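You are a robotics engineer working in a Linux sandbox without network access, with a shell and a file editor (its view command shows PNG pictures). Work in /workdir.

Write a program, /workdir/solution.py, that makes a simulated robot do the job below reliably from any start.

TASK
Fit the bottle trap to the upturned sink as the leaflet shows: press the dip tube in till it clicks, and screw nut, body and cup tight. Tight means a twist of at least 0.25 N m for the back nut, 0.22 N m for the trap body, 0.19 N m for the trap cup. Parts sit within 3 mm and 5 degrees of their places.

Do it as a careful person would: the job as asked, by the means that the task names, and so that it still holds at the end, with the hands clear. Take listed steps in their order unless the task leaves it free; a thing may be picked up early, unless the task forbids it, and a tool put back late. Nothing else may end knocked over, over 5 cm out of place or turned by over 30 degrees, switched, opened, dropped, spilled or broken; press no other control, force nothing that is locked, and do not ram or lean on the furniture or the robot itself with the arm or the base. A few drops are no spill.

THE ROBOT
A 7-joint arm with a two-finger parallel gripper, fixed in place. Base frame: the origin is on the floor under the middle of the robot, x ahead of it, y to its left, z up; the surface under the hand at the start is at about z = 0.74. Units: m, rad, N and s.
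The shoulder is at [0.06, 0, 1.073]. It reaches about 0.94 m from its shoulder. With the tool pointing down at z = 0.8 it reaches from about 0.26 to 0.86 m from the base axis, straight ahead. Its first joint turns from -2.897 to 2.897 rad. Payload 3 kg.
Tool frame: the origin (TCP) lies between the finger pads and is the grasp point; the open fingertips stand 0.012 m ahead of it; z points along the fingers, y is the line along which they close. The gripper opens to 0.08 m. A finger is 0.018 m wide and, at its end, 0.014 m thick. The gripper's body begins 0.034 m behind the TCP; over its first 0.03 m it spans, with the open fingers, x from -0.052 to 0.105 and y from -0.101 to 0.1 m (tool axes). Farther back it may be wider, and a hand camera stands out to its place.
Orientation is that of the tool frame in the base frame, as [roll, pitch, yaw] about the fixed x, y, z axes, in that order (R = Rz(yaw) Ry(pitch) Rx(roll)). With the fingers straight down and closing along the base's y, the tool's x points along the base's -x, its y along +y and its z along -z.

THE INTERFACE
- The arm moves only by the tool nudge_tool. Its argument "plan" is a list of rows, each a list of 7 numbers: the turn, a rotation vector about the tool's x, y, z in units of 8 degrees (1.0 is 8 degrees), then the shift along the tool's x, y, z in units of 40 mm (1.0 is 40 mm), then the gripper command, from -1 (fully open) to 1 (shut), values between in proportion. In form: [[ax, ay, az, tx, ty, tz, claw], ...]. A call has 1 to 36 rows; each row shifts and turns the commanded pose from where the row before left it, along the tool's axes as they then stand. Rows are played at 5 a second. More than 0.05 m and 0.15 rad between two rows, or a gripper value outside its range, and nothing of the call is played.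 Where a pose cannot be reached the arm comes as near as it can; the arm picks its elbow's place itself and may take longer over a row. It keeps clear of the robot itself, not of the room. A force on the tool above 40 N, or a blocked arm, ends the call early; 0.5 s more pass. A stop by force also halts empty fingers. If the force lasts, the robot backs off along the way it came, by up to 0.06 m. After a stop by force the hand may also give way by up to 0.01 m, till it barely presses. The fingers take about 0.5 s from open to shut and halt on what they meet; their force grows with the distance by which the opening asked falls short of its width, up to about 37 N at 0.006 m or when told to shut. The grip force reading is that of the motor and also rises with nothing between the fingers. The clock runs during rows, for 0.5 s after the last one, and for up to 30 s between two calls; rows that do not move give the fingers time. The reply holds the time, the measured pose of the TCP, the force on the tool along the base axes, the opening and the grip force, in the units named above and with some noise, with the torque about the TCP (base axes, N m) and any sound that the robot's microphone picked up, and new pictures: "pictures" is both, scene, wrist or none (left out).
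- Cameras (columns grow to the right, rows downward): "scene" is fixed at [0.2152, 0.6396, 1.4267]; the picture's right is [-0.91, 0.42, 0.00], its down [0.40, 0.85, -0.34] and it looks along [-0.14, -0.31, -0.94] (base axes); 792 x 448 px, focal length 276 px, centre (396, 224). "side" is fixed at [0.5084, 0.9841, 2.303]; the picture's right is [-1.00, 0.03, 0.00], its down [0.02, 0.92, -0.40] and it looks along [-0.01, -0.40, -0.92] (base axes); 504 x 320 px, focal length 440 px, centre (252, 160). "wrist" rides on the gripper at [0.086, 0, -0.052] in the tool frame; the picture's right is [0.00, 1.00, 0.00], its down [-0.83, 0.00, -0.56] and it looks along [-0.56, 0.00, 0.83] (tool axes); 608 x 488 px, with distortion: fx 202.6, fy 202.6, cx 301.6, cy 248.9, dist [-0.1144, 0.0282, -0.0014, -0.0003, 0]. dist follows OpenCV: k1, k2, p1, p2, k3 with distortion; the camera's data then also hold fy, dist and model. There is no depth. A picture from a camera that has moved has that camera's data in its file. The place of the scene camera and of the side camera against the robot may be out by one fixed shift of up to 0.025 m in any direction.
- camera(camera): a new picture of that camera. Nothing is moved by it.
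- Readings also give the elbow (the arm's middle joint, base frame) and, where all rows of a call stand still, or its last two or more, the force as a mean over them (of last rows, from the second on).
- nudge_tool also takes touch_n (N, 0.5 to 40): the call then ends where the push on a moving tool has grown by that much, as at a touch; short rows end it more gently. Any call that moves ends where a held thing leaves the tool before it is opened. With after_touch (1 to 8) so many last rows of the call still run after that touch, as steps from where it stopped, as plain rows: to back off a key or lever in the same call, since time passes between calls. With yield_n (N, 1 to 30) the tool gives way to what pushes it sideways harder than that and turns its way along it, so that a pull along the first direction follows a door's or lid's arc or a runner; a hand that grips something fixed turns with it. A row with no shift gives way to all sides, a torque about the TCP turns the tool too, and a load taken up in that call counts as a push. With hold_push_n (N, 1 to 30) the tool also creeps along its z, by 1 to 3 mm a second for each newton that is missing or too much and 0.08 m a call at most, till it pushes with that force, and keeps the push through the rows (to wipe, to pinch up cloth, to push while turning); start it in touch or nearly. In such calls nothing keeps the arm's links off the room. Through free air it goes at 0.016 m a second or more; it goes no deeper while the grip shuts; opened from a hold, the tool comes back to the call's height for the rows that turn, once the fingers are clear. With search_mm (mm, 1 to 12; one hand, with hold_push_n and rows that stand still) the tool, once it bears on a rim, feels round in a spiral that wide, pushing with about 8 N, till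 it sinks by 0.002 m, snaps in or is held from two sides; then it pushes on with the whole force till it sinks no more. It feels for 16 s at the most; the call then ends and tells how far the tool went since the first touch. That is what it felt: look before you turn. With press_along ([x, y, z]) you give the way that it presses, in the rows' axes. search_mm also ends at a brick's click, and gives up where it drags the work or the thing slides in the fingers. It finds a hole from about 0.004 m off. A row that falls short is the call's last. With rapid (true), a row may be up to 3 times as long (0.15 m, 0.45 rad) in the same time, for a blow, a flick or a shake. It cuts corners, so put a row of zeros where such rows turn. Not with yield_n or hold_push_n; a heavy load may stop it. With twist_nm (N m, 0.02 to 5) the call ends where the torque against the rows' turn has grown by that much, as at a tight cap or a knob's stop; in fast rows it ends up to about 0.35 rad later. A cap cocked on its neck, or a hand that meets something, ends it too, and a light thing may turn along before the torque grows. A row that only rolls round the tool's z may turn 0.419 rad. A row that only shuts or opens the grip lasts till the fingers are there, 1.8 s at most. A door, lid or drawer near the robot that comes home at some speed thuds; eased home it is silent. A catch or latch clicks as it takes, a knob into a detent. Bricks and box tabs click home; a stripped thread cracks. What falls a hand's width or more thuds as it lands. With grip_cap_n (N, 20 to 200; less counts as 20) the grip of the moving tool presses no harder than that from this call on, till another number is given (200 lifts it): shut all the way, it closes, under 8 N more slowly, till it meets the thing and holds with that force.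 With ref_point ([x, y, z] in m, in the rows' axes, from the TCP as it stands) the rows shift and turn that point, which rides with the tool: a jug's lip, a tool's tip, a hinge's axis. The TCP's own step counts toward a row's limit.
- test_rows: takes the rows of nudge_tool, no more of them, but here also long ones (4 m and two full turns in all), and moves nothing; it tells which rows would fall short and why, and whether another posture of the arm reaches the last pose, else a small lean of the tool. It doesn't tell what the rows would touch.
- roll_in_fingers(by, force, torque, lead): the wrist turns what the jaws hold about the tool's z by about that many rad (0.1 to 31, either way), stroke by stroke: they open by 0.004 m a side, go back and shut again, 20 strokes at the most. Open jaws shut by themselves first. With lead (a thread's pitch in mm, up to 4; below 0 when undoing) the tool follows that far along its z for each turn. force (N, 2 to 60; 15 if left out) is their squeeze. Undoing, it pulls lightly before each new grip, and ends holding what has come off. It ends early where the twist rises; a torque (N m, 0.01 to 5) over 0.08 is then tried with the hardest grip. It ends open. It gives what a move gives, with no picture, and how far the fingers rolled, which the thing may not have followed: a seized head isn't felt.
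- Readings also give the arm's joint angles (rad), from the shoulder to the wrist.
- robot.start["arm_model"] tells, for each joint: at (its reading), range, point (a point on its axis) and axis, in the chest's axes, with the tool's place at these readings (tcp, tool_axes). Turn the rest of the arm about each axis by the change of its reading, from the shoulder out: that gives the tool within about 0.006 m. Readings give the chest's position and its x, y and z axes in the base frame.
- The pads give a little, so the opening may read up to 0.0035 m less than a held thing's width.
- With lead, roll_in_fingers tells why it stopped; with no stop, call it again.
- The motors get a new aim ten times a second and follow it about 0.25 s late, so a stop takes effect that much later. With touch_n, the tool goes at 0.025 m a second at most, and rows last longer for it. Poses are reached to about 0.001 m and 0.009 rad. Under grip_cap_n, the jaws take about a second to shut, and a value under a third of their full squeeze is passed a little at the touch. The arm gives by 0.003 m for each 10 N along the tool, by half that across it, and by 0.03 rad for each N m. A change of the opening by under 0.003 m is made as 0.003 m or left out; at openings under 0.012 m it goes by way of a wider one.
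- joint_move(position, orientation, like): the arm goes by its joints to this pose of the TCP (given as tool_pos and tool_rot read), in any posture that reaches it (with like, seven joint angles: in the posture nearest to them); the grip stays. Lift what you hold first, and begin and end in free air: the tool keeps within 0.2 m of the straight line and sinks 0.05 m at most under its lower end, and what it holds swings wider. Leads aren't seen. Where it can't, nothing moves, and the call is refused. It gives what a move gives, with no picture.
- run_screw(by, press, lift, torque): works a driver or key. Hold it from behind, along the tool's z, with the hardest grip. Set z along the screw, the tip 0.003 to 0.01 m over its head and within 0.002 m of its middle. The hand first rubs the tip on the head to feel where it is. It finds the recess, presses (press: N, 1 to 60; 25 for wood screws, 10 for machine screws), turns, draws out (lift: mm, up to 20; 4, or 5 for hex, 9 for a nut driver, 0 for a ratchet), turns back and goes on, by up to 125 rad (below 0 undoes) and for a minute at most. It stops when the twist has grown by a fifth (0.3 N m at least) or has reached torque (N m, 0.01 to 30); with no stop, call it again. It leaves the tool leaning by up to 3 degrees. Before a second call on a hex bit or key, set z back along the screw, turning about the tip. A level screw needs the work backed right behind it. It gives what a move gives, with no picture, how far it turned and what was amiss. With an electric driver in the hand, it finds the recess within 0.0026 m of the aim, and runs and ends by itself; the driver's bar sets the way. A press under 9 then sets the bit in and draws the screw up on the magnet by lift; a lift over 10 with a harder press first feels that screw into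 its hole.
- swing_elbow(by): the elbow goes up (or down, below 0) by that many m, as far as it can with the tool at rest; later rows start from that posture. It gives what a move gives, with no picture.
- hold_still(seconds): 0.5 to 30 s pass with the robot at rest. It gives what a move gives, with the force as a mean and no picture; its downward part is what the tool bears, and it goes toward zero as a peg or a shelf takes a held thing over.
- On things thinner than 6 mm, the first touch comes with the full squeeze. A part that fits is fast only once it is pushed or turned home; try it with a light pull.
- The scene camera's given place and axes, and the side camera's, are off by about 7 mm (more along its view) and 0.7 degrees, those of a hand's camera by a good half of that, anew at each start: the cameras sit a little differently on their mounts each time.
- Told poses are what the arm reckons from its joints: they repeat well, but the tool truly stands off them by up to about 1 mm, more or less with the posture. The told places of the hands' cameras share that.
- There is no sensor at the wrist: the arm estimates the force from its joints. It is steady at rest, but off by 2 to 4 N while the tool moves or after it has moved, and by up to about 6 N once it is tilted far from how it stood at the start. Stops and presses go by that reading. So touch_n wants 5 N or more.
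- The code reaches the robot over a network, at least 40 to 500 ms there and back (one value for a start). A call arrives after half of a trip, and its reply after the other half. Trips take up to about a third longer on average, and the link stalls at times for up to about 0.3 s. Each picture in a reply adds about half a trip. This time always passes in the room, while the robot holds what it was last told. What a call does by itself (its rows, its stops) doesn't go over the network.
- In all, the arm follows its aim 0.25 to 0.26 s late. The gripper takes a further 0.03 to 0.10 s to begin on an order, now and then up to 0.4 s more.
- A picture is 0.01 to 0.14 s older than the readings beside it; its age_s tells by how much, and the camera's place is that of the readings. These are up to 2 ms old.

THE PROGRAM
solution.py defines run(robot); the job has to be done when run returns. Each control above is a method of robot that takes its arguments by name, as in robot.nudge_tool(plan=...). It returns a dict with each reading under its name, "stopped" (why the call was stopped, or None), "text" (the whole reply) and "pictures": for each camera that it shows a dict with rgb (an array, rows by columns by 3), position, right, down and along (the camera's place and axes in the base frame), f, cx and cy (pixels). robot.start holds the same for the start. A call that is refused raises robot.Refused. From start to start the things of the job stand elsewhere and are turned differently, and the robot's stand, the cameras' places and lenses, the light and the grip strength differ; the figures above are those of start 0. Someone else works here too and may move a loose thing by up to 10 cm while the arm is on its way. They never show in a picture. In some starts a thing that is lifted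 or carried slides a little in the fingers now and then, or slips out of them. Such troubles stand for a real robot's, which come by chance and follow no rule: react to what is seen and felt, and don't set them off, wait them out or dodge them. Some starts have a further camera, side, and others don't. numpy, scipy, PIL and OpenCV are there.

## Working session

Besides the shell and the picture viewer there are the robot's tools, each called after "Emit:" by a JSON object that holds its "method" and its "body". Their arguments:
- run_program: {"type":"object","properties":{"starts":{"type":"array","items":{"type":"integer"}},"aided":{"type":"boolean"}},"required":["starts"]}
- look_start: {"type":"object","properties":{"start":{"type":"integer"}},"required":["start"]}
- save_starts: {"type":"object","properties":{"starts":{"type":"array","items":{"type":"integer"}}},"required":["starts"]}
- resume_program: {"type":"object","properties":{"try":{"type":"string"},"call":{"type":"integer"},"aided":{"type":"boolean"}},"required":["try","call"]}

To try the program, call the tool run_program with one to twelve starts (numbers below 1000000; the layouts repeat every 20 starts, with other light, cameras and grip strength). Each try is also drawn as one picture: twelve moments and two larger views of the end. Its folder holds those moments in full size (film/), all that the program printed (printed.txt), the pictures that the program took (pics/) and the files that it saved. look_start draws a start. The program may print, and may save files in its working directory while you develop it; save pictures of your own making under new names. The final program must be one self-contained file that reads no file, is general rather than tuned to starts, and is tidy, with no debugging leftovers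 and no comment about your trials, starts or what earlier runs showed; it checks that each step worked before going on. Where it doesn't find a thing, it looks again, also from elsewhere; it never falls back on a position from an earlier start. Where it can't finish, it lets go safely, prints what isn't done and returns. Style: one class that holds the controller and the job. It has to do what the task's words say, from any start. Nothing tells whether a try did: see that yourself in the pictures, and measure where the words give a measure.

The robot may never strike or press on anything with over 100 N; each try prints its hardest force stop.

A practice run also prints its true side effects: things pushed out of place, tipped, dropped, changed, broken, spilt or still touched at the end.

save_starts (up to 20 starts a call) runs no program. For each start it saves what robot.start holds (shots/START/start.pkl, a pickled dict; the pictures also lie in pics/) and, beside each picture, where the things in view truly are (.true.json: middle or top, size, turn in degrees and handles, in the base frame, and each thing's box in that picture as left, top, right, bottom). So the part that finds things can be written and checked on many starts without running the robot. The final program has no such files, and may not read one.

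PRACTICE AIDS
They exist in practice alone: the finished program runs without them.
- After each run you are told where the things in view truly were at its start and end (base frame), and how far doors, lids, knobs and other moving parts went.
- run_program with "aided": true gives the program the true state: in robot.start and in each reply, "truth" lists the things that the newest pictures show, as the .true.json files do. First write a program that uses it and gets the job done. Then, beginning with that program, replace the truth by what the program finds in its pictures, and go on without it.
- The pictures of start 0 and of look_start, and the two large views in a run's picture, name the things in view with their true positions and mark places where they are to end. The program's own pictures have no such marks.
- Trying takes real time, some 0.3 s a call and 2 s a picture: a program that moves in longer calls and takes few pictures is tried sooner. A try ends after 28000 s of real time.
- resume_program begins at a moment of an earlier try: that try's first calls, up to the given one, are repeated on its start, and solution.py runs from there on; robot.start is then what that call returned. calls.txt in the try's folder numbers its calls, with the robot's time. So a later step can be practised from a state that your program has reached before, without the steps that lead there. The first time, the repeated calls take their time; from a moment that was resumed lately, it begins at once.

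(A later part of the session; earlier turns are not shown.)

View /workdir/runs/041_start0/film.png

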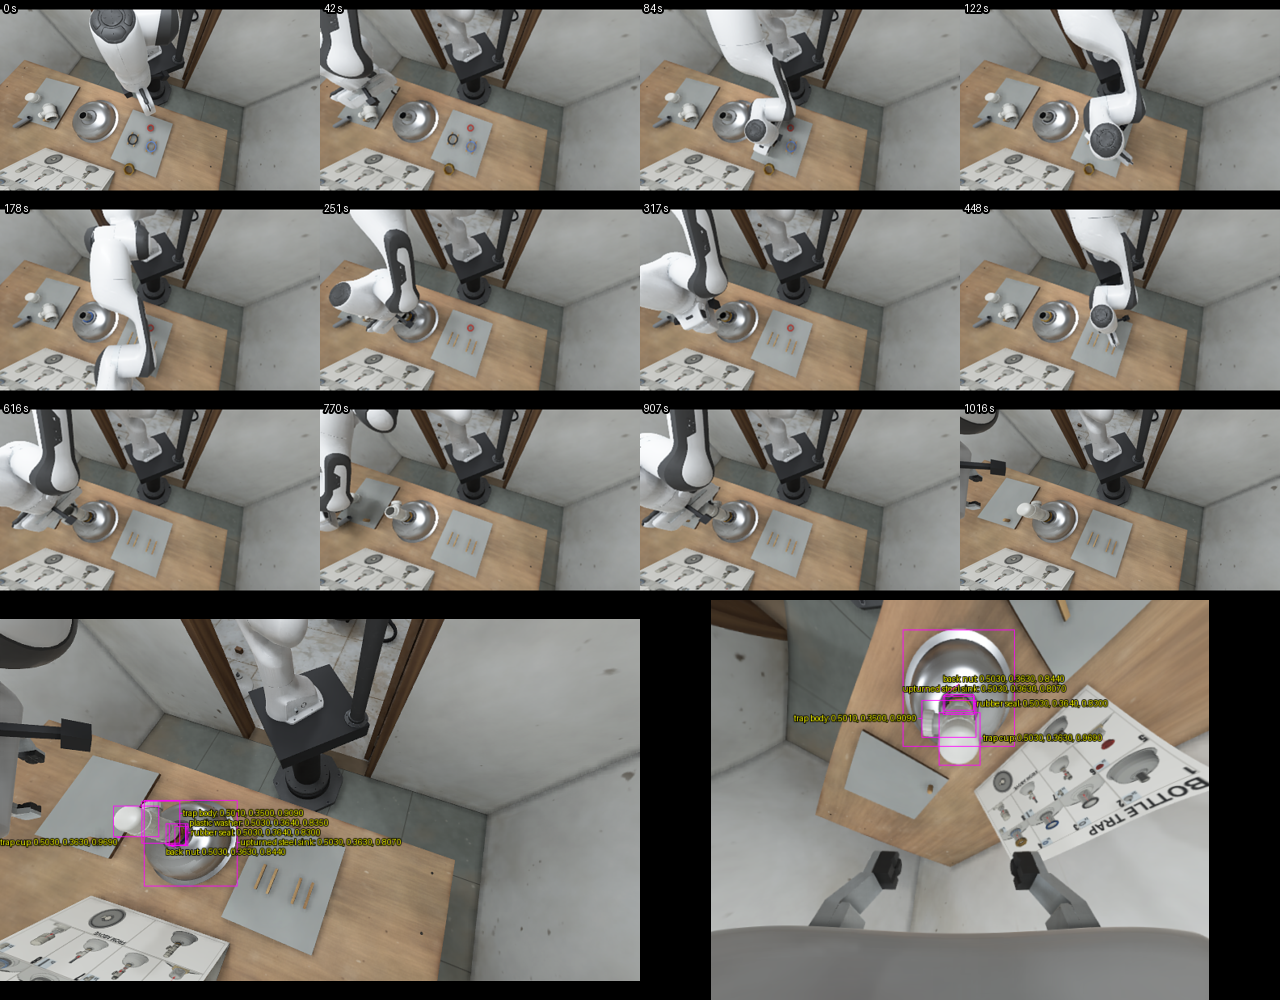

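```bash
cd /workdir; grep -c leant runs/041_*/log.txt; grep -v '\] *\. ' runs/041_start0/log.txt | cut -c1-220
```

```text
runs/041_start0/log.txt:0
runs/041_start2/log.txt:0
[0 0s]  > survey
[24 50s]    < match body = [0.527,[719.  261.7 779.7]]  (2s)
[24 50s]    < match cup = [0.698,[812.5  74.9 752.6]]  (1s)
[24 50s]    < match tube = [0.151,[685.6 238.5 756.5]]  (1s)
[24 50s]    < match tube = [0.798,[943.8 201.  752.1]]  (1s)
[28 62s]    < match gasket = [0.968,[223.8 548.1 751.7]]  (1s)
[28 62s]    < match nut = [0.745,[404.5 691.1 749.2]]  (2s)
[28 62s]    < match washer = [0.954,[258.7 641.3 760.5]]  (1s)
[28 62s]    < match seal = [0.864,[337.  564.  759.3]]  (1s)
[28 62s]  < survey = None 
   sink at [501.9 364.5 807. ] tilt 0.0 err [-0.1  0.5 -0. ] true tilt 0
   seal at [337.  564.1 761.8] tilt 1.6 err [-1.   1.1 -0.2] true tilt 0
   washer at [258.7 641.3 762.2] tilt 1.1 err [-1.3  0.3  0.2] true tilt 0
   nut at [406.1 692.9 755.7] tilt 20.6 err [-1.9  0.9 -0.3] true tilt 19
   gasket at [223.6 548.2 757.2] tilt 2.6 err [-0.4  0.2  0.2] true tilt 0
   body at [737.4 215.5 778. ] tilt 89.3 err [-1.6  0.5  1. ] true tilt 89
   tube at [895.9 196.2 761.3] tilt 79.1 err [-1.1  1.2  0.3] true tilt 80
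   cup at [812.1  74.8 779.1] tilt 1.0 err [0.1 0.8 1.1] true tilt 0
   mount [ 2.3  1.5 -2.6] (53s)
[28 62s]  > install seal
[28 62s]    > fetch seal
[28 62s]      > locate seal
[28 62s]        > confirm_loose seal [337.  564.1 761.8]
[32 72s]          < match seal = [0.864,[337.  563.8 759.8]]  (1s)
[32 72s]        < confirm_loose = True seal at [337.  563.8 762.5] tilt 0.0 err [-1.   0.8  0.5] true tilt 0 (7s)
[32 72s]      < locate = None  (7s)
[32 72s]      < plan_grasp seal = plan(cost 0.2 slant 0 h 10 op 24 skew 0)  (1s)
[32 72s]      > pick seal plan(cost 0.2 slant 0 h 10 op 24 skew 0)
[40 86s]        < check_load view = None seal at [336.3 563.9 802.4] tilt 0.1 err [-0.7  0.9  0.4] true tilt 0 load [ -0.  -24.5   9.8] axis [  -0.    0. -100.] (0s)
[40 86s]      < pick = None  (10s)
[40 86s]    < fetch = None  (18s)
[40 86s]    > set_on seal
[40 86s]      > hover seal
[43 92s]        < check_load view = None seal at [501.3 364.4 906.1] tilt 0.2 err [-0.7  0.4  0.1] true tilt 0 load [  0.1 -24.5   9.8] axis [  -0.    0. -100.] (0s)
[43 92s]        < track_stack [view] = True sink at [501.9 364.9 807. ] tilt 0.0 err [-0.1  0.9 -0. ] true tilt 0 axis [501.9 364.9 740. ] (0s)
[45 95s]        < check_load view = None seal at [501.7 364.8 885.6] tilt 0.2 err [-0.3  0.8 -0.4] true tilt 0 load [  0.1 -24.5   9.8] axis [   0.    0. -100.] (0s)
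[45 95s]        < track_stack [view] = True sink at [502.  364.8 807. ] tilt 0.0 err [ 0.   0.8 -0. ] true tilt 0 axis [502.  364.8 740. ] (0s)
[45 95s]      < hover = arr  (11s)
[47 98s]      < lower 133.500 = 136.669  (2s)
[50 102s]    < set_on = None  (17s)
[50 102s]    > inspect seal
[50 102s]      > seen_on_stack seal
[54 109s]        < track_stack [view,view] = True sink at [501.8 364.6 807. ] tilt 0.0 err [-0.2  0.6 -0. ] true tilt 0 axis [501.8 364.6 740. ] (0s)
[54 109s]      < seen_on_stack = True seal at [501.4 364.7 831.3] tilt 0.0 err [-0.6  0.7  1.3] true tilt 0 sink at [501.8 364.6 807. ] tilt 0.0 err [-0.2  0.6 -0. ] true tilt 0 (7s)
[54 109s]    < inspect = True  (7s)
[54 109s]  < install = None  (42s)
[54 109s]  > install washer
[54 109s]    > fetch washer
[54 109s]      > locate washer
[54 109s]        > confirm_loose washer [258.4 641.1 761.7]
[58 119s]          < match washer = [0.967,[258.9 641.4 759.6]]  (1s)
[58 119s]        < confirm_loose = True washer at [258.9 641.4 761.7] tilt 0.0 err [-1.1  0.4 -0.3] true tilt 0 (7s)
[58 119s]      < locate = None  (7s)
[58 119s]      < plan_grasp washer = plan(cost 0.6 slant 0 h 8 op 72 skew 0)  (1s)
[58 119s]      > pick washer plan(cost 0.6 slant 0 h 8 op 72 skew 0)
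[66 132s]        < check_load view = None washer at [259.2 641.5 801.4] tilt 0.2 err [ 0.2  0.5 -0.6] true tilt 0 load [-0.3 -0.   9. ] axis [   0.    0. -100.] (0s)
[66 132s]      < pick = None  (11s)
[66 132s]    < fetch = None  (19s)
[66 132s]    > set_on washer
[66 132s]      > hover washer
[69 139s]        < check_load view = None washer at [501.4 364.5 905.9] tilt 0.1 err [-0.6  0.5 -0.1] true tilt 0 load [ 0.1 -0.   9. ] axis [   0.    0. -100.] (0s)
[69 139s]        < track_stack [view] = True sink at [502.1 364.7 807. ] tilt 0.0 err [ 0.1  0.7 -0. ] true tilt 0 axis [502.1 364.7 740. ] (0s)
[71 142s]        < check_load view = None washer at [502.2 365.1 884.6] tilt 0.1 err [ 0.2  1.1 -0.4] true tilt 0 load [-0.3 -0.   9. ] axis [   0.     0.1 -100. ] (0s)
[71 142s]        < track_stack [view] = True sink at [501.7 364.8 807. ] tilt 0.0 err [-0.3  0.8 -0. ] true tilt 0 axis [501.7 364.8 740. ] (0s)
[71 142s]      < hover = arr  (13s)
[74 152s]      < lower 98.000 = 97.796  (11s)
[77 156s]    < set_on = None  (30s)
[77 156s]    > inspect washer
[77 156s]      > seen_on_stack washer
[82 165s]        < track_stack [view,view] = True sink at [502.2 364.3 807. ] tilt 0.0 err [ 0.2  0.3 -0. ] true tilt 0 axis [502.2 364.3 740. ] (0s)
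[82 165s]      < seen_on_stack = True washer at [501.7 364.7 834.9] tilt 0.0 err [-0.3  0.7 -0.1] true tilt 0 sink at [502.2 364.3 807. ] tilt 0.0 err [ 0.2  0.3 -0. ] true tilt 0 (6s)
[82 165s]    < inspect = True  (6s)
[82 165s]  < install = None  (55s)
[82 165s]  > install nut
[82 165s]    > fetch nut
[82 165s]      > locate nut
[82 165s]        > confirm_loose nut [406.2 693.2 755.9]
[86 173s]          < match nut = [0.827,[405.1 690.7 749.3]]  (2s)
[86 173s]        < confirm_loose = True nut at [406.7 692.4 755.9] tilt 18.8 err [-1.3  0.4 -0.1] true tilt 19 (8s)
[86 173s]      < locate = None  (8s)
[86 173s]      < plan_grasp nut = plan(cost 1.8 slant 20 h 20 op 67 skew 0)  (0s)
[86 173s]      > pick nut plan(cost 1.8 slant 20 h 20 op 67 skew 0)
[94 188s]        < check_load view = None nut at [406.3 691.9 795.7] tilt 18.8 err [-0.7  0.9 -0.3] true tilt 19 load [ 6.8 -0.  18.5] axis [-34.2   0.3 -94. ] (0s)
[94 188s]      < pick = None  (11s)
[94 188s]    < fetch = None  (18s)
[94 188s]    > set_on nut
[94 188s]      > hover nut
[97 196s]        < check_load view = None nut at [502.1 364.  911.6] tilt 0.1 err [0.1 1.  0.6] true tilt 1 load [ 6.7  0.  18.5] axis [-34.2   0.3 -94. ] (0s)
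[97 196s]        < track_stack [view] = True sink at [502.1 364.8 807. ] tilt 0.0 err [ 0.1  0.8 -0. ] true tilt 0 axis [502.1 364.8 740. ] (0s)
[99 198s]        < check_load view = None nut at [502.2 364.7 890.2] tilt 0.1 err [-0.8  0.7  0.2] true tilt 1 load [ 6.7  0.  18.5] axis [-34.2   0.2 -94. ] (0s)
[99 198s]        < track_stack [view] = True sink at [501.8 365.  807. ] tilt 0.0 err [-0.2  1.  -0. ] true tilt 0 axis [501.8 365.  740. ] (0s)
[99 198s]      < hover = arr  (13s)
[101 208s]      < lower 103.000 = 106.610  (8s)
[104 211s]    < set_on = None  (26s)
[104 211s]    > screw nut
[104 211s]      > regrip nut
[104 211s]        > stand_over 144 0.069 3.229
[109 216s]          < track_stack [view] = True sink at [501.7 364.6 807. ] tilt 0.0 err [-0.3  0.6 -0. ] true tilt 0 axis [501.7 364.6 740. ] (0s)
[110 218s]        < stand_over = None  (4s)
[113 223s]      < regrip = None  (8s)
[117 238s]      > regrip nut
[121 244s]      < regrip = None  (4s)
[123 254s]      > regrip nut
[127 260s]      < regrip = None  (4s)
[129 270s]      > regrip nut
[133 277s]      < regrip = None  (5s)
[135 287s]      > regrip nut
[139 294s]      < regrip = RAISED RuntimeError('the fingers do not sit well on the nut')  (4s)
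[139 294s]    < screw = RAISED RuntimeError('the fingers do not sit well on the nut')  (94s)
[139 294s]    > let_go
[141 297s]    < let_go = None  (2s)
[141 297s]    > inspect nut
[141 297s]      > seen_on_stack nut
[146 306s]        < track_stack [view,view] = True sink at [502.2 364.9 807. ] tilt 0.0 err [ 0.2  0.9 -0. ] true tilt 0 axis [502.2 364.9 740. ] (0s)
[146 306s]      < seen_on_stack = True nut at [502.3 364.8 847.3] tilt 0.4 err [ 0.3  0.8 -0.7] true tilt 0 sink at [502.2 364.9 807. ] tilt 0.0 err [ 0.2  0.9 -0. ] true tilt 0 (11s)
[146 306s]    < inspect = True  (11s)
[146 306s]    > screw nut
[146 306s]      > regrip nut
[146 306s]        > stand_over 144 0.069 3.228
[150 319s]          < track_stack [view] = True sink at [502.1 364.4 807. ] tilt 0.0 err [ 0.1  0.4 -0. ] true tilt 0 axis [502.1 364.4 740. ] (0s)
[151 320s]        < stand_over = None  (8s)
[154 326s]      < regrip = None  (12s)
[158 345s]      > regrip nut
[162 352s]      < regrip = None  (5s)
[164 365s]      > regrip nut
[168 372s]      < regrip = RAISED RuntimeError('the fingers do not sit well on the nut')  (6s)
[168 372s]    < screw = RAISED RuntimeError('the fingers do not sit well on the nut')  (73s)
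[168 372s]    > let_go
[170 375s]    < let_go = None  (2s)
[170 375s]    > inspect nut
[170 375s]      > seen_on_stack nut
[175 384s]        < track_stack [view,view] = True sink at [502.5 364.8 807. ] tilt 0.0 err [-0.5  0.8 -0. ] true tilt 0 axis [502.5 364.8 740. ] (0s)
[175 384s]      < seen_on_stack = True nut at [502.5 364.8 844.8] tilt 0.0 err [-0.5  0.8 -0.2] true tilt 0 sink at [502.5 364.8 807. ] tilt 0.0 err [-0.5  0.8 -0. ] true tilt 0 (11s)
[175 384s]    < inspect = True  (11s)
[175 384s]    > screw nut
[175 384s]      > regrip nut
[175 384s]        > stand_over 144 0.069 3.228
[179 396s]          < track_stack [view] = True sink at [502.5 364.5 807. ] tilt 0.0 err [-0.5  0.5 -0. ] true tilt 0 axis [502.5 364.5 740. ] (0s)
[180 398s]        < stand_over = None  (8s)
[183 404s]      < regrip = None  (12s)
[186 414s]      > tighten nut
[189 419s]      < tighten = True  (11s)
[191 422s]    < screw = True  (47s)
[191 422s]    > inspect nut
[191 422s]      > seen_on_stack nut
[196 431s]        < track_stack [view,view] = True sink at [502.5 364.3 807. ] tilt 0.0 err [-0.5  0.3 -0. ] true tilt 0 axis [502.5 364.3 740. ] (0s)
[196 431s]      < seen_on_stack = True nut at [502.5 364.2 843.4] tilt 0.0 err [-0.5  0.2 -0.6] true tilt 0 sink at [502.5 364.3 807. ] tilt 0.0 err [-0.5  0.3 -0. ] true tilt 0 (10s)
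[196 431s]    < inspect = True  (10s)
[196 431s]  < install = None  (293s)
[196 431s]  > install gasket
[196 431s]    > fetch gasket
[196 431s]      > locate gasket
[196 431s]        > confirm_loose gasket [223.6 548.3 757.5]
[200 441s]          < match gasket = [0.955,[223.3 548.8 751.4]]  (1s)
[200 441s]        < confirm_loose = True gasket at [223.2 548.6 757.5] tilt 0.0 err [-0.8  0.6  0.5] true tilt 0 (8s)
[200 441s]      < locate = None  (8s)
[200 441s]      < plan_grasp gasket = plan(cost 1.1 slant 0 h 16 op 56 skew 0)  (3s)
[200 441s]      > pick gasket plan(cost 1.1 slant 0 h 16 op 56 skew 0)
[208 458s]        < check_load view = None gasket at [223.4 548.6 798.1] tilt 0.1 err [-1.6  0.6  0.1] true tilt 0 load [ 0.1 -0.  16. ] axis [   0.   -0. -100.] (0s)
[208 458s]      < pick = None  (14s)
[208 458s]    < fetch = None  (25s)
[208 458s]    > set_on gasket
[208 458s]      > hover gasket
[211 463s]        < check_load view = None gasket at [502.4 364.1 909.3] tilt 0.1 err [-0.6  0.1  0.3] true tilt 0 load [ 0.6 -0.  16. ] axis [   0.   -0. -100.] (0s)
[211 463s]        < track_stack [view] = True sink at [502.  364.5 807. ] tilt 0.0 err [-1.   0.5 -0. ] true tilt 0 axis [502.  364.5 740. ] (0s)
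[213 466s]        < check_load view = None gasket at [502.2 364.6 888.3] tilt 0.2 err [-0.8  0.6  0.3] true tilt 0 load [ 0.1 -0.  16. ] axis [   0.   -0. -100.] (0s)
[213 466s]        < track_stack [view] = True sink at [502.2 364.3 807. ] tilt 0.0 err [-0.8  0.3 -0. ] true tilt 0 axis [502.2 364.3 740. ] (0s)
[213 466s]      < hover = arr  (13s)
[215 469s]      < lower 132.000 = 132.026  (2s)
[218 473s]    < set_on = None  (21s)
[218 473s]    > inspect gasket
[218 473s]      > seen_on_stack gasket
[222 480s]        < track_stack [view,view] = True sink at [502.5 364.3 807. ] tilt 0.0 err [-0.5  0.3 -0. ] true tilt 0 axis [502.5 364.3 740. ] (0s)
[222 480s]      < seen_on_stack = True gasket at [502.5 364.5 873.5] tilt 0.0 err [-0.5  0.5 -0.5] true tilt 0 sink at [502.5 364.3 807. ] tilt 0.0 err [-0.5  0.3 -0. ] true tilt 0 (6s)
[222 480s]    < inspect = True  (6s)
[222 480s]    > press gasket
[222 480s]      > stand_over 148.987 0.024 0.627
[226 487s]        < track_stack [view] = True sink at [502.  364.7 807. ] tilt 0.0 err [-1.   0.7 -0. ] true tilt 0 axis [502.  364.7 740. ] (0s)
[227 488s]      < stand_over = None  (5s)
[235 505s]    < press = True  (64s)
[235 505s]    > inspect gasket
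[235 505s]      > seen_on_stack gasket
[239 513s]        < track_stack [view,view] = True sink at [502.5 364.3 807. ] tilt 0.0 err [-0.5  0.3 -0. ] true tilt 0 axis [502.5 364.3 740. ] (0s)
[239 513s]      < seen_on_stack = True gasket at [503.  365.1 872.1] tilt 0.0 err [0.  0.1 0.1] true tilt 0 sink at [502.5 364.3 807. ] tilt 0.0 err [-0.5  0.3 -0. ] true tilt 0 (6s)
[239 513s]    < inspect = True  (6s)
[239 513s]  < install = None  (122s)
[239 513s]  > install body
[239 513s]    > fetch body
[239 513s]      > locate body
[239 513s]        > confirm_loose body [737.4 215.5 778. ]
[243 522s]          < match body = [0.667,[719.5 261.9 779.1]]  (2s)
[243 522s]        < confirm_loose = True body at [737.9 215.6 778.6] tilt 89.2 err [-1.1  0.6  1.6] true tilt 89 (9s)
[243 522s]      < locate = None  (9s)
[243 522s]      < plan_grasp body = None  (0s)
[243 522s]      < plan_grasp body = plan(cost 0.1 slant 58 h 99 op 62 skew 0)  (0s)
[243 522s]      > pick body plan(cost 0.1 slant 58 h 99 op 62 skew 0)
[252 539s]        < check_load view = None body at [737.5 215.8 818.1] tilt 89.0 err [-0.5  0.8  1.1] true tilt 89 load [84.9  0.3 53. ] axis [-84.8  -0.5 -53. ] (1s)
[252 539s]      < pick = None  (13s)
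[252 539s]      > put_down
[252 539s]        < plan_rest = [[649.6 112.5 852.1],0]  (0s)
[255 548s]        < check_load view = None body at [636.9 112.  829.2] tilt 0.5 err [ 0.9 -1.  -0.8] true tilt 0 load [85.5  0.7 53. ] axis [-84.8  -1.4 -53. ] (0s)
[261 558s]      < put_down = None  (22s)
[261 558s]      > locate body
[261 558s]        > confirm_loose body [636.8 112.2 800.4]
[267 568s]          < match body = [0.592,[651.6 113.9 752.5]]  (2s)
[267 568s]        < confirm_loose = True body at [638.  112.9 800. ] tilt 0.0 err [ 1.   0.9 -0. ] true tilt 0 (10s)
[267 568s]      < locate = None  (10s)
[267 568s]      < plan_grasp body = plan(cost 0.1 slant 0 h 98 op 62 skew 0)  (0s)
[267 568s]      > pick body plan(cost 0.1 slant 0 h 98 op 62 skew 0)
[275 586s]        < check_load view = None body at [637.6 112.9 839.9] tilt 0.1 err [ 0.6  0.9 -0.1] true tilt 0 load [ 0.5  0.  97.6] axis [   0.    0. -100.] (1s)
[275 586s]      < pick = None  (14s)
[275 586s]    < fetch = None  (68s)
[275 586s]    > set_on body
[275 586s]      > hover body
[278 592s]        < check_load view = None body at [500.7 351.3 955.9] tilt 0.3 err [-0.3  1.3 -0.1] true tilt 0 load [ 0.5  0.1 97.6] axis [   0.   -0. -100.] (1s)
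[278 592s]        < track_stack [view] = True sink at [502.4 364.3 807. ] tilt 0.0 err [-0.6  0.3 -0. ] true tilt 0 axis [502.4 364.3 740. ] (0s)
[280 595s]        < check_load view = None body at [500.3 350.9 935. ] tilt 0.3 err [ 0.3  0.9 -0. ] true tilt 0 load [ 0.5  0.1 97.6] axis [   0.   -0. -100.] (1s)
[280 595s]        < track_stack [view] = True sink at [502.1 364.  807. ] tilt 0.0 err [-0.9 -0.  -0. ] true tilt 0 axis [502.1 364.  740. ] (0s)
[280 595s]      < hover = arr  (12s)
[282 599s]      < lower 127.000 = 137.928  (4s)
[285 604s]      < lower 127.000 = 129.827  (5s)
[285 604s]    < set_on = None  (25s)
[285 604s]    > screw body
[289 619s]      > regrip body
[293 625s]      < regrip = None  (6s)
[295 638s]      > regrip body
[299 644s]      < regrip = None  (5s)
[301 657s]      > regrip body
[305 664s]      < regrip = None  (6s)
[307 674s]      > regrip body
[311 680s]      < regrip = None  (6s)
[313 691s]      > regrip body
[317 698s]      < regrip = None  (7s)
[318 709s]      > tighten body
[338 740s]      < tighten = True  (80s)
[340 743s]    < screw = True  (283s)
[340 743s]    > inspect body
[340 743s]      > seen_on_stack body
[344 751s]        < track_stack [view,view] = True sink at [503.  363.7 807. ] tilt 0.0 err [-0.   0.7 -0. ] true tilt 0 axis [503.  363.7 740. ] (0s)
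[344 751s]      < seen_on_stack = True body at [500.4 350.3 908.9] tilt 0.0 err [-0.6  0.3 -0.1] true tilt 0 sink at [503.  363.7 807. ] tilt 0.0 err [-0.   0.7 -0. ] true tilt 0 (8s)
[344 751s]    < inspect = True  (8s)
[344 751s]  < install = None  (384s)
[344 751s]  > install tube
[344 751s]    > fetch tube
[344 751s]      > locate tube
[344 751s]        > confirm_loose tube [895.9 196.2 761.3]
[348 762s]          < match tube = [0.801,[849.2 190.8 769.4]]  (1s)
[348 762s]        < confirm_loose = True tube at [897.1 195.6 761.7] tilt 79.8 err [0.1 0.6 0.7] true tilt 80 (8s)
[348 762s]      < locate = None  (8s)
[348 762s]      < plan_grasp tube = plan(cost 0.8 slant 63 h 90 op 42 skew 0)  (0s)
[348 762s]      < plan_grasp tube = None  (0s)
[348 762s]      > pick tube plan(cost 0.8 slant 63 h 90 op 42 skew 0)
[357 781s]        < check_load view = None tube at [897.2 195.4 801.4] tilt 79.6 err [0.2 0.4 1.4] true tilt 80 load [78.7 -1.2 43.5] axis [-89.1   2.3 -45.4] (0s)
[357 781s]      < pick = None  (14s)
[357 781s]      > measure_chamfer
[359 784s]        < check_load view = None tube at [855.9 289.  868. ] tilt 68.3 err [-0.1  1.   1. ] true tilt 68 load [78.7 -1.3 43.5] axis [-89.1   2.6 -45.4] (0s)
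[359 784s]        < chamfer view = 1.143  (0s)
[359 784s]      < measure_chamfer = 1.143  (4s)
[359 784s]    < fetch = None  (27s)
[359 784s]    > set_on tube
[359 784s]      > hover tube
[363 792s]        < check_load view = None tube at [ 503.   363.7 1036. ] tilt 0.1 err [ 0.  -0.3  1. ] true tilt 1 load [78.7 -1.4 43.5] axis [-89.1   2.8 -45.4] (0s)
[363 792s]        < track_stack [view] = True sink at [503.  363.7 807. ] tilt 0.0 err [-0.   0.7 -0. ] true tilt 0 axis [503.  363.7 740. ] (0s)
[365 795s]        < check_load view = None tube at [ 503.1  363.4 1014.6] tilt 0.2 err [0.1 0.4 0.6] true tilt 1 load [78.8 -1.4 43.5] axis [-89.1   2.9 -45.4] (0s)
[365 795s]        < track_stack [view] = True sink at [503.  363.7 807. ] tilt 0.0 err [-0.   0.7 -0. ] true tilt 0 axis [503.  363.7 740. ] (0s)
[365 795s]      < hover = arr  (14s)
[368 809s]      < lower 149.000 = 166.195  (13s)
[371 816s]      < lower 149.000 = 148.883  (9s)
[374 820s]    < set_on = None  (43s)
[374 820s]    > press tube
[374 820s]      > stand_over 256.870 0.012 0.626
[379 828s]        < track_stack [view] = True sink at [502.6 364.2 807. ] tilt 0.0 err [-0.4  1.2 -0. ] true tilt 0 axis [502.6 364.2 740. ] (0s)
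[380 830s]      < stand_over = None  (5s)
[386 843s]    < press = True  (30s)
[386 843s]    > inspect tube
[386 843s]      > seen_on_stack tube
[390 850s]        < track_stack [view,view] = True sink at [503.3 364.3 807. ] tilt 0.0 err [ 0.3  1.3 -0. ] true tilt 0 axis [503.3 364.3 740. ] (0s)
[390 850s]      < seen_on_stack = True tube at [502.4 363.7 935.8] tilt 0.0 err [-0.6  0.7 -0.2] true tilt 0 sink at [503.3 364.3 807. ] tilt 0.0 err [ 0.3  1.3 -0. ] true tilt 0 (5s)
[390 850s]    < inspect = True  (5s)
[390 850s]  < install = None  (105s)
[390 850s]  > install cup
[390 850s]    > fetch cup
[390 850s]      > locate cup
[390 850s]        > confirm_loose cup [812.6  74.4 778.8]
[394 858s]          < match cup = [0.726,[812.2  74.4 752.8]]  (1s)
[394 858s]        < confirm_loose = True cup at [812.2  74.4 778.5] tilt 0.0 err [0.2 0.4 0.5] true tilt 0 (6s)
[394 858s]      < locate = None  (6s)
[394 858s]      < plan_grasp cup = plan(cost 0.1 slant 0 h 37 op 71 skew 0)  (0s)
[394 858s]      > pick cup plan(cost 0.1 slant 0 h 37 op 71 skew 0)
[403 874s]        < check_load view = None cup at [811.9  73.4 818.2] tilt 0.2 err [-0.1  0.4  0.2] true tilt 0 load [ 0.4 -0.  37.5] axis [   0.    0. -100.] (0s)
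[403 874s]      < pick = None  (11s)
[403 874s]    < fetch = None  (17s)
[403 874s]    > set_on cup
[403 874s]      > hover cup
[407 885s]        < check_load view = None cup at [ 503.8  364.1 1013.5] tilt 0.2 err [-1.2  0.1 -0.5] true tilt 0 load [ 0.6 -0.  37.5] axis [   0.    0. -100.] (0s)
[407 885s]        < track_stack [view] = True sink at [502.6 363.8 807. ] tilt 0.0 err [-0.4  0.8 -0. ] true tilt 0 axis [502.6 363.8 740. ] (0s)
[409 888s]        < check_load view = None cup at [502.8 363.9 992.8] tilt 0.2 err [-1.2  0.9 -0.2] true tilt 0 load [ 0.7 -0.  37.5] axis [   0.    0. -100.] (0s)
[409 888s]        < track_stack [view] = True sink at [502.5 363.9 807. ] tilt 0.0 err [-0.5  0.9 -0. ] true tilt 0 axis [502.5 363.9 740. ] (0s)
[409 888s]      < hover = arr  (16s)
[411 893s]      < lower 209.500 = 212.014  (4s)
[411 893s]    < set_on = None  (23s)
[411 893s]    > screw cup
[415 907s]      > regrip cup
[419 914s]      < regrip = None  (6s)
[421 927s]      > regrip cup
[425 934s]      < regrip = None  (7s)
[427 941s]      > regrip cup
[431 946s]      < regrip = None  (6s)
[433 956s]      > regrip cup
[437 962s]      < regrip = None  (6s)
[439 976s]      > regrip cup
[443 982s]      < regrip = None  (6s)
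[444 986s]      > tighten cup
[455 1003s]      < tighten = True  (39s)
[457 1006s]    < screw = True  (209s)
[457 1006s]    > inspect cup
[457 1006s]      > seen_on_stack cup
[462 1014s]        < track_stack [view,view] = True sink at [503.2 364.1 807. ] tilt 0.0 err [ 0.2  1.1 -0. ] true tilt 0 axis [503.2 364.1 740. ] (0s)
[462 1014s]      < seen_on_stack = True cup at [503.2 364.  969.6] tilt 0.3 err [0.2 1.  0.6] true tilt 0 sink at [503.2 364.1 807. ] tilt 0.0 err [ 0.2  1.1 -0. ] true tilt 0 (6s)
[462 1014s]    < inspect = True  (6s)
[462 1014s]  < install = None  (255s)
```

```bash
cd /workdir; awk -F'[][ ]' '$2>=111 && $2<=190' runs/041_start0/log.txt | grep '\] *\. ' | cut -c1-250
```

```text
[111 219s]        . nudge 2  p [501.3 364.7 896.1] e [-0.4  0.1  0.1] F [-1.8  1.1 -1.9] tz 0.22 op 69.4 j7 -2.92  
[112 222s]        . nudge 11 {'touch_n': 8} p [501.8 364.3 864.1] e [ 0.1 -0.3 -0. ] F [-2.8 -0.4  0.4] tz -0.12 op 69.4 j7 -2.90  
[113 223s]        . nudge 1  p [501.6 364.5 864.2] e [-0.1 -0.1  0.1] F [-2.7 -0.2 -0.2] tz -0.13 op 50.3 j7 -2.90  
[114 225s]      . nudge 7 {'hold_push_n': 4} p [501.6 364.6 864.2] e [-0.1  0.   0. ] F [-3.8 -1.4  4.1] tz -0.13 op 50.3 j7 -2.90  
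[115 227s]      . nudge 7 {'hold_push_n': 8} p [501.6 364.6 864.2] e [-0.1  0.   0. ] F [-5.  -2.5  8.3] tz -0.14 op 50.3 j7 -2.90  
[116 236s]      . nudge 35 {'hold_push_n': 14, 'twist_nm': 0.38} p [502.1 364.9 863. ] e [0. 0. 0.] F [-1.5  0.3  0.2] tz 0.16 op 50.3 j7 -0.33 stopped in row 25: the torque grew by the amount asked; the commanded pose is now the measured one 
[117 238s]      . nudge 7  p [501.9 365.  863.3] e [-0.2  0.1  0.3] F [-1.8 -0.7  2.2] tz -0.08 op 50.3 j7 -1.06  
[118 240s]        . nudge 1  p [501.7 365.2 862.5] e [-0.4  0.3 -0.5] F [ 0.1 -0.1  0.4] tz -0.12 op 69.4 j7 -1.06  
[119 241s]        . nudge 3  p [502.2 365.  863.3] e [0.1 0.1 0.3] F [-1.9 -0.2 -2.1] tz 0.06 op 69.4 j7 -2.04  
[120 242s]        . nudge 1  p [502.5 364.8 862.9] e [ 0.8  0.2 -0.3] F [-1.2 -0.5 -1.6] tz 0.02 op 69.4 j7 -2.04  
[121 244s]        . nudge 1  p [502.4 364.6 862.9] e [ 0.7  0.  -0.3] F [-1.7 -0.1 -2.1] tz 0.05 op 50.3 j7 -2.04  
[122 251s]      . nudge 32 {'hold_push_n': 14, 'twist_nm': 0.38} p [501.7 365.5 861.2] e [0.  0.9 0. ] F [-5.9 -2.4 12.5] tz 0.10 op 50.3 j7 1.48  
[123 254s]      . nudge 7 {'hold_push_n': 2} p [501.7 365.5 861.2] e [0.  0.9 0. ] F [-2.5  0.6  1.7] tz 0.09 op 50.3 j7 1.48  
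[124 255s]        . nudge 1  p [502.3 364.5 859.3] e [ 0.6 -0.1 -1.9] F [-2.3  0.5 -0.1] tz 0.08 op 69.4 j7 1.47  
[125 258s]        . nudge 11  p [502.1 364.2 859.3] e [ 0.4 -0.4 -1.9] F [-2.1  1.4  0.1] tz 0.04 op 69.4 j7 -2.37  
[126 258s]        . nudge 1  p [501.8 364.5 859.4] e [ 0.1 -0.1 -2.1] F [-3.   1.5 -0.7] tz 0.05 op 69.4 j7 -2.37  
[127 260s]        . nudge 1  p [501.6 364.8 860.3] e [-0.1  0.2 -1.2] F [-1.4  0.1  0.2] tz 0.03 op 50.3 j7 -2.37  
[128 268s]      . nudge 35 {'hold_push_n': 14, 'twist_nm': 0.38} p [502.2 364.6 858.4] e [0.5 0.  0. ] F [-6.1 -2.5 15.1] tz 0.00 op 50.3 j7 1.43  
[129 270s]      . nudge 7 {'hold_push_n': 2} p [502.2 364.6 858.5] e [0.5 0.  0. ] F [-2.1  0.7  2. ] tz -0.01 op 50.3 j7 1.43  
[130 271s]        . nudge 1  p [502.4 364.4 857.5] e [ 0.7 -0.2 -1. ] F [-2.2 -0.3  0.2] tz 0.06 op 69.4 j7 1.43  
[131 274s]        . nudge 11  p [501.8 365.5 857.8] e [ 0.1  0.9 -0.7] F [-1.7 -0.5 -0.2] tz 0.08 op 69.4 j7 -2.42  
[132 275s]        . nudge 1  p [501.9 365.  858.8] e [ 0.2  0.4 -0.9] F [-2.   0.6 -1.3] tz 0.14 op 69.4 j7 -2.41  
[133 277s]        . nudge 1  p [502.  364.9 858.7] e [ 0.3  0.3 -1. ] F [-1.9  0.9 -0.6] tz 0.14 op 50.3 j7 -2.41  
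[134 285s]      . nudge 35 {'hold_push_n': 14, 'twist_nm': 0.38} p [502.1 364.8 856.7] e [0.4 0.2 0. ] F [-5.8 -3.3 13.7] tz -0.01 op 50.3 j7 1.42  
[135 287s]      . nudge 7 {'hold_push_n': 2} p [502.1 364.8 856.8] e [0.4 0.2 0. ] F [-3.1 -1.   2.7] tz -0.03 op 50.3 j7 1.43  
[136 288s]        . nudge 1  p [502.1 364.9 856.8] e [0.4 0.3 0. ] F [-2.   0.5 -1.8] tz -0.06 op 69.4 j7 1.43  
[137 291s]        . nudge 11  p [502.3 364.6 854.9] e [ 0.6  0.  -1.9] F [ 0.1 -0.5 -0.3] tz -0.04 op 69.4 j7 -2.40  
[138 292s]        . nudge 1  p [502.2 364.6 855.9] e [ 0.5  0.  -1.9] F [-1.1  0.8 -0.6] tz 0.00 op 69.4 j7 -2.40  
[139 294s]        . nudge 1  p [502.1 364.5 855.8] e [ 0.4 -0.1 -2. ] F [-1.1  0.4 -0.1] tz 0.03 op 54.7 j7 -2.40  
[140 295s]      . nudge 1  p [502.1 364.5 855.8] e [ 0.4 -0.1 -2. ] F [-1.   0.4 -0.1] tz 0.01 op 68.7 j7 -2.40  
[141 297s]      . nudge 6  p [501.6 364.7 895.4] e [-0.1  0.1 -2.4] F [-0.6  0.4 -0.8] tz 0.04 op 68.7 j7 -2.43  
[142 298s]        . nudge 1  p [501.9 364.5 924.1] e [ 0.3 -0.2 -1.3] F [-3.6  0.2 -3. ] tz -0.19 op 68.7 j7 -2.46  
[143 301s]        . joint 0  p [502.7 361.2 951.8] e [ 0.3 -0.1 -0.2] F [-2.  -2.4 -2. ] tz -0.06 op 68.7 j7 -0.82  
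[144 302s]        . nudge 1 {'pictures': 'wrist'} p [502.6 361.3 951.7] e [ 0.2 -0.  -0.3] F [-2.  -2.4 -2. ] tz -0.07 op 68.7 j7 -0.82  
[145 305s]        . joint 0  p [498.4 363.2 951.9] e [-0.2 -0.1 -0.1] F [-2.6  0.6 -1.6] tz -0.12 op 68.7 j7 0.96  
[146 306s]        . nudge 1 {'pictures': 'wrist'} p [498.4 363.2 951.8] e [-0.2 -0.1 -0.2] F [-2.6  0.5 -1.7] tz -0.12 op 68.7 j7 0.96  
[147 311s]          . nudge 1  p [498.4 363.3 951.8] e [-0.2  0.  -0.2] F [-2.5  0.5 -1.8] tz -0.13 op 68.7 j7 0.96  
[148 317s]          . joint 0  p [502.  364.9 925.9] e [-0.2  0.  -0.1] F [-2.4  0.4 -1. ] tz 0.01 op 68.7 j7 -2.52  
[149 318s]          . nudge 2  p [502.4 364.9 896.4] e [0.2 0.  0.4] F [-2.7  0.   0.8] tz 0.05 op 68.7 j7 -2.51  
[150 319s]          . nudge 1 {'pictures': 'wrist'} p [502.2 364.7 896.4] e [ 0.  -0.2  0.4] F [-2.7  0.   0.6] tz 0.05 op 68.7 j7 -2.51  
[151 320s]          . nudge 1  p [501.9 364.3 896. ] e [-0.2 -0.1  0. ] F [-2.4 -0.3  0.7] tz 0.01 op 68.7 j7 -2.51  
[152 321s]        . nudge 1  p [501.7 364.5 896.1] e [-0.4  0.1  0.1] F [-2.2 -1.3 -0.5] tz -0.09 op 68.7 j7 -2.54  
[153 324s]        . nudge 13 {'touch_n': 8} p [502.  364.4 858.4] e [-0.1 -0.   0.6] F [-1.   0.6  0.8] tz -0.12 op 68.7 j7 -2.52  
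[154 326s]        . nudge 1  p [501.9 364.6 858.5] e [-0.2  0.2  0.7] F [-1.1  0.6  1.1] tz -0.09 op 50.3 j7 -2.52  
[155 328s]      . nudge 7 {'hold_push_n': 4} p [501.9 364.6 858.5] e [-0.2  0.2  0. ] F [-1.4  0.1  3.7] tz -0.09 op 50.3 j7 -2.52  
[156 330s]      . nudge 7 {'hold_push_n': 8} p [501.9 364.6 858.5] e [-0.2  0.2  0. ] F [-2.7 -0.9  7.9] tz -0.10 op 50.3 j7 -2.52  
[157 343s]      . nudge 35 {'hold_push_n': 14, 'twist_nm': 0.38} p [502.3 364.4 856.6] e [ 0.2 -0.   0. ] F [-5.3 -4.5 13.3] tz 0.05 op 50.3 j7 1.34  
[158 345s]      . nudge 7 {'hold_push_n': 2} p [502.3 364.4 856.7] e [ 0.2 -0.   0. ] F [-1.7 -1.9  2. ] tz 0.05 op 50.3 j7 1.34  
[159 346s]        . nudge 1  p [502.2 364.3 855.9] e [ 0.1 -0.1 -0.8] F [-1.6 -0.5 -0.9] tz 0.04 op 69.4 j7 1.34  
[160 349s]        . nudge 11  p [501.9 364.6 856.3] e [-0.2  0.2 -0.4] F [-3.9  1.  -0.8] tz -0.07 op 69.4 j7 -2.48  
[161 350s]        . nudge 1  p [501.8 364.6 854.9] e [-0.3  0.2 -1.1] F [-0.7 -1.7 -0.7] tz -0.09 op 69.4 j7 -2.48  
[162 352s]        . nudge 1  p [501.9 364.7 855.3] e [-0.2  0.3 -0.7] F [-0.9 -0.6 -1.2] tz -0.11 op 50.3 j7 -2.48  
[163 363s]      . nudge 35 {'hold_push_n': 14, 'twist_nm': 0.38} p [502.4 364.7 853.4] e [0.3 0.3 0. ] F [-5.6  0.9 11.7] tz 0.13 op 50.3 j7 1.38  
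[164 365s]      . nudge 7 {'hold_push_n': 2} p [502.4 364.7 853.4] e [0.3 0.3 0. ] F [-1.6  4.   0.1] tz 0.06 op 50.3 j7 1.38  
[165 366s]        . nudge 1  p [502.4 364.6 853.4] e [0.3 0.2 0. ] F [-2.1  1.2 -2.3] tz 0.09 op 69.4 j7 1.38  
[166 369s]        . nudge 11  p [501.7 364.5 851.1] e [-0.4  0.1 -2.3] F [-1.6  0.4 -1. ] tz 0.12 op 69.4 j7 -2.45  
[167 370s]        . nudge 1  p [501.8 364.3 852.3] e [-0.3 -0.1 -2.2] F [-3.1  2.2 -0.5] tz 0.08 op 69.4 j7 -2.45  
[168 372s]        . nudge 1  p [501.7 364.3 852.2] e [-0.4 -0.1 -2.3] F [-2.6  1.4 -0.8] tz 0.12 op 54.7 j7 -2.45  
[169 373s]      . nudge 1  p [501.7 364.3 852.2] e [-0.4 -0.1 -2.3] F [-2.6  1.5 -0.9] tz 0.07 op 68.7 j7 -2.45  
[170 375s]      . nudge 6  p [501.8 364.2 892.5] e [-0.3 -0.2 -2. ] F [-1.6  0.4 -0.4] tz -0.14 op 68.7 j7 -2.48  
[171 376s]        . nudge 1  p [501.5 364.2 919.8] e [-0.3  0.  -2.7] F [-1.3  0.4 -1.8] tz -0.02 op 68.7 j7 -2.50  
[172 379s]        . joint 0  p [502.8 361.6 952.6] e [0.  0.4 0.6] F [-1.9  0.3 -0.7] tz 0.01 op 68.7 j7 -0.83  
[173 380s]        . nudge 1 {'pictures': 'wrist'} p [502.7 361.6 952.5] e [-0.1  0.4  0.5] F [-1.9  0.2 -0.6] tz 0.00 op 68.7 j7 -0.83  
[174 383s]        . joint 0  p [498.9 363.4 951.7] e [-0.1  0.3 -0.3] F [-1.8 -0.4  0. ] tz -0.04 op 68.7 j7 0.96  
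[175 384s]        . nudge 1 {'pictures': 'wrist'} p [498.9 363.3 951.7] e [-0.1  0.2 -0.3] F [-1.8 -0.3 -0.1] tz -0.04 op 68.7 j7 0.96  
[176 389s]          . nudge 1  p [498.9 363.3 951.7] e [-0.1  0.2 -0.3] F [-1.7 -0.4 -0.2] tz -0.05 op 68.7 j7 0.96  
[177 394s]          . joint 0  p [502.5 364.7 926.3] e [-0.  -0.1  0.3] F [-1.3  0.7 -1.5] tz 0.11 op 68.7 j7 -2.50  
[178 396s]          . nudge 2  p [502.9 364.9 896.1] e [0.4 0.1 0.1] F [-0.5  1.3 -0.8] tz -0.04 op 68.7 j7 -2.49  
[179 396s]          . nudge 1 {'pictures': 'wrist'} p [502.7 364.8 895.6] e [ 0.2 -0.  -0.4] F [-0.7  1.2 -0.6] tz -0.03 op 68.7 j7 -2.49  
[180 398s]          . nudge 1  p [502.7 364.8 895.6] e [ 0.2  0.3 -0.4] F [-0.6  1.3 -0.5] tz -0.02 op 68.7 j7 -2.49  
[181 398s]        . nudge 1  p [502.8 364.7 895.7] e [ 0.3  0.2 -0.3] F [ 0.5 -0.3 -0.9] tz -0.08 op 68.7 j7 -2.54  
[182 402s]        . nudge 14 {'touch_n': 8} p [501.9 364.6 855.2] e [-0.6  0.1 -0.1] F [-1.7  2.   0.1] tz 0.04 op 68.7 j7 -2.53  
[183 404s]        . nudge 1  p [502.1 364.5 855.4] e [-0.4  0.   0.1] F [-1.1  1.7  0. ] tz 0.00 op 50.3 j7 -2.53  
[184 406s]      . nudge 7 {'hold_push_n': 4} p [502.1 364.5 855.4] e [-0.4  0.   0. ] F [-1.8  1.3  3.8] tz 0.06 op 50.3 j7 -2.53  
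[185 408s]      . nudge 7 {'hold_push_n': 8} p [502.1 364.5 855.4] e [-0.4  0.   0. ] F [-4.6 -1.1 11.2] tz 0.05 op 50.3 j7 -2.53  
[186 414s]      . nudge 35 {'hold_push_n': 14, 'twist_nm': 0.38} p [502.8 364.6 854.1] e [0. 0. 0.] F [-1.5  1.  -2.1] tz -0.09 op 50.3 j7 0.07 stopped in row 26: the torque grew by the amount asked; the commanded pose is now the measured one 
[187 416s]        . nudge 4 {'hold_push_n': 16} p [502.9 364.6 853.9] e [0.1 0.  0. ] F [-7.3 -4.8 16.2] tz 0.48 op 50.3 j7 0.07  
[188 417s]        . nudge 4 {'hold_push_n': 16} p [503.  364.7 853.7] e [ 0.2  0.1 -0. ] F [-7.  -5.2 15.6] tz 0.75 op 50.3 j7 0.09  
[189 419s]        . nudge 7 {'hold_push_n': 2} p [503.1 364.6 853. ] e [0.3 0.  0. ] F [-1.9 -0.8  3.6] tz -0.03 op 50.3 j7 0.09  
[190 420s]      . nudge 1  p [503.1 364.5 852.8] e [ 0.3 -0.1 -0.2] F [-2.1 -1.5 -2.1] tz 0.04 op 69.4 j7 0.10  
```

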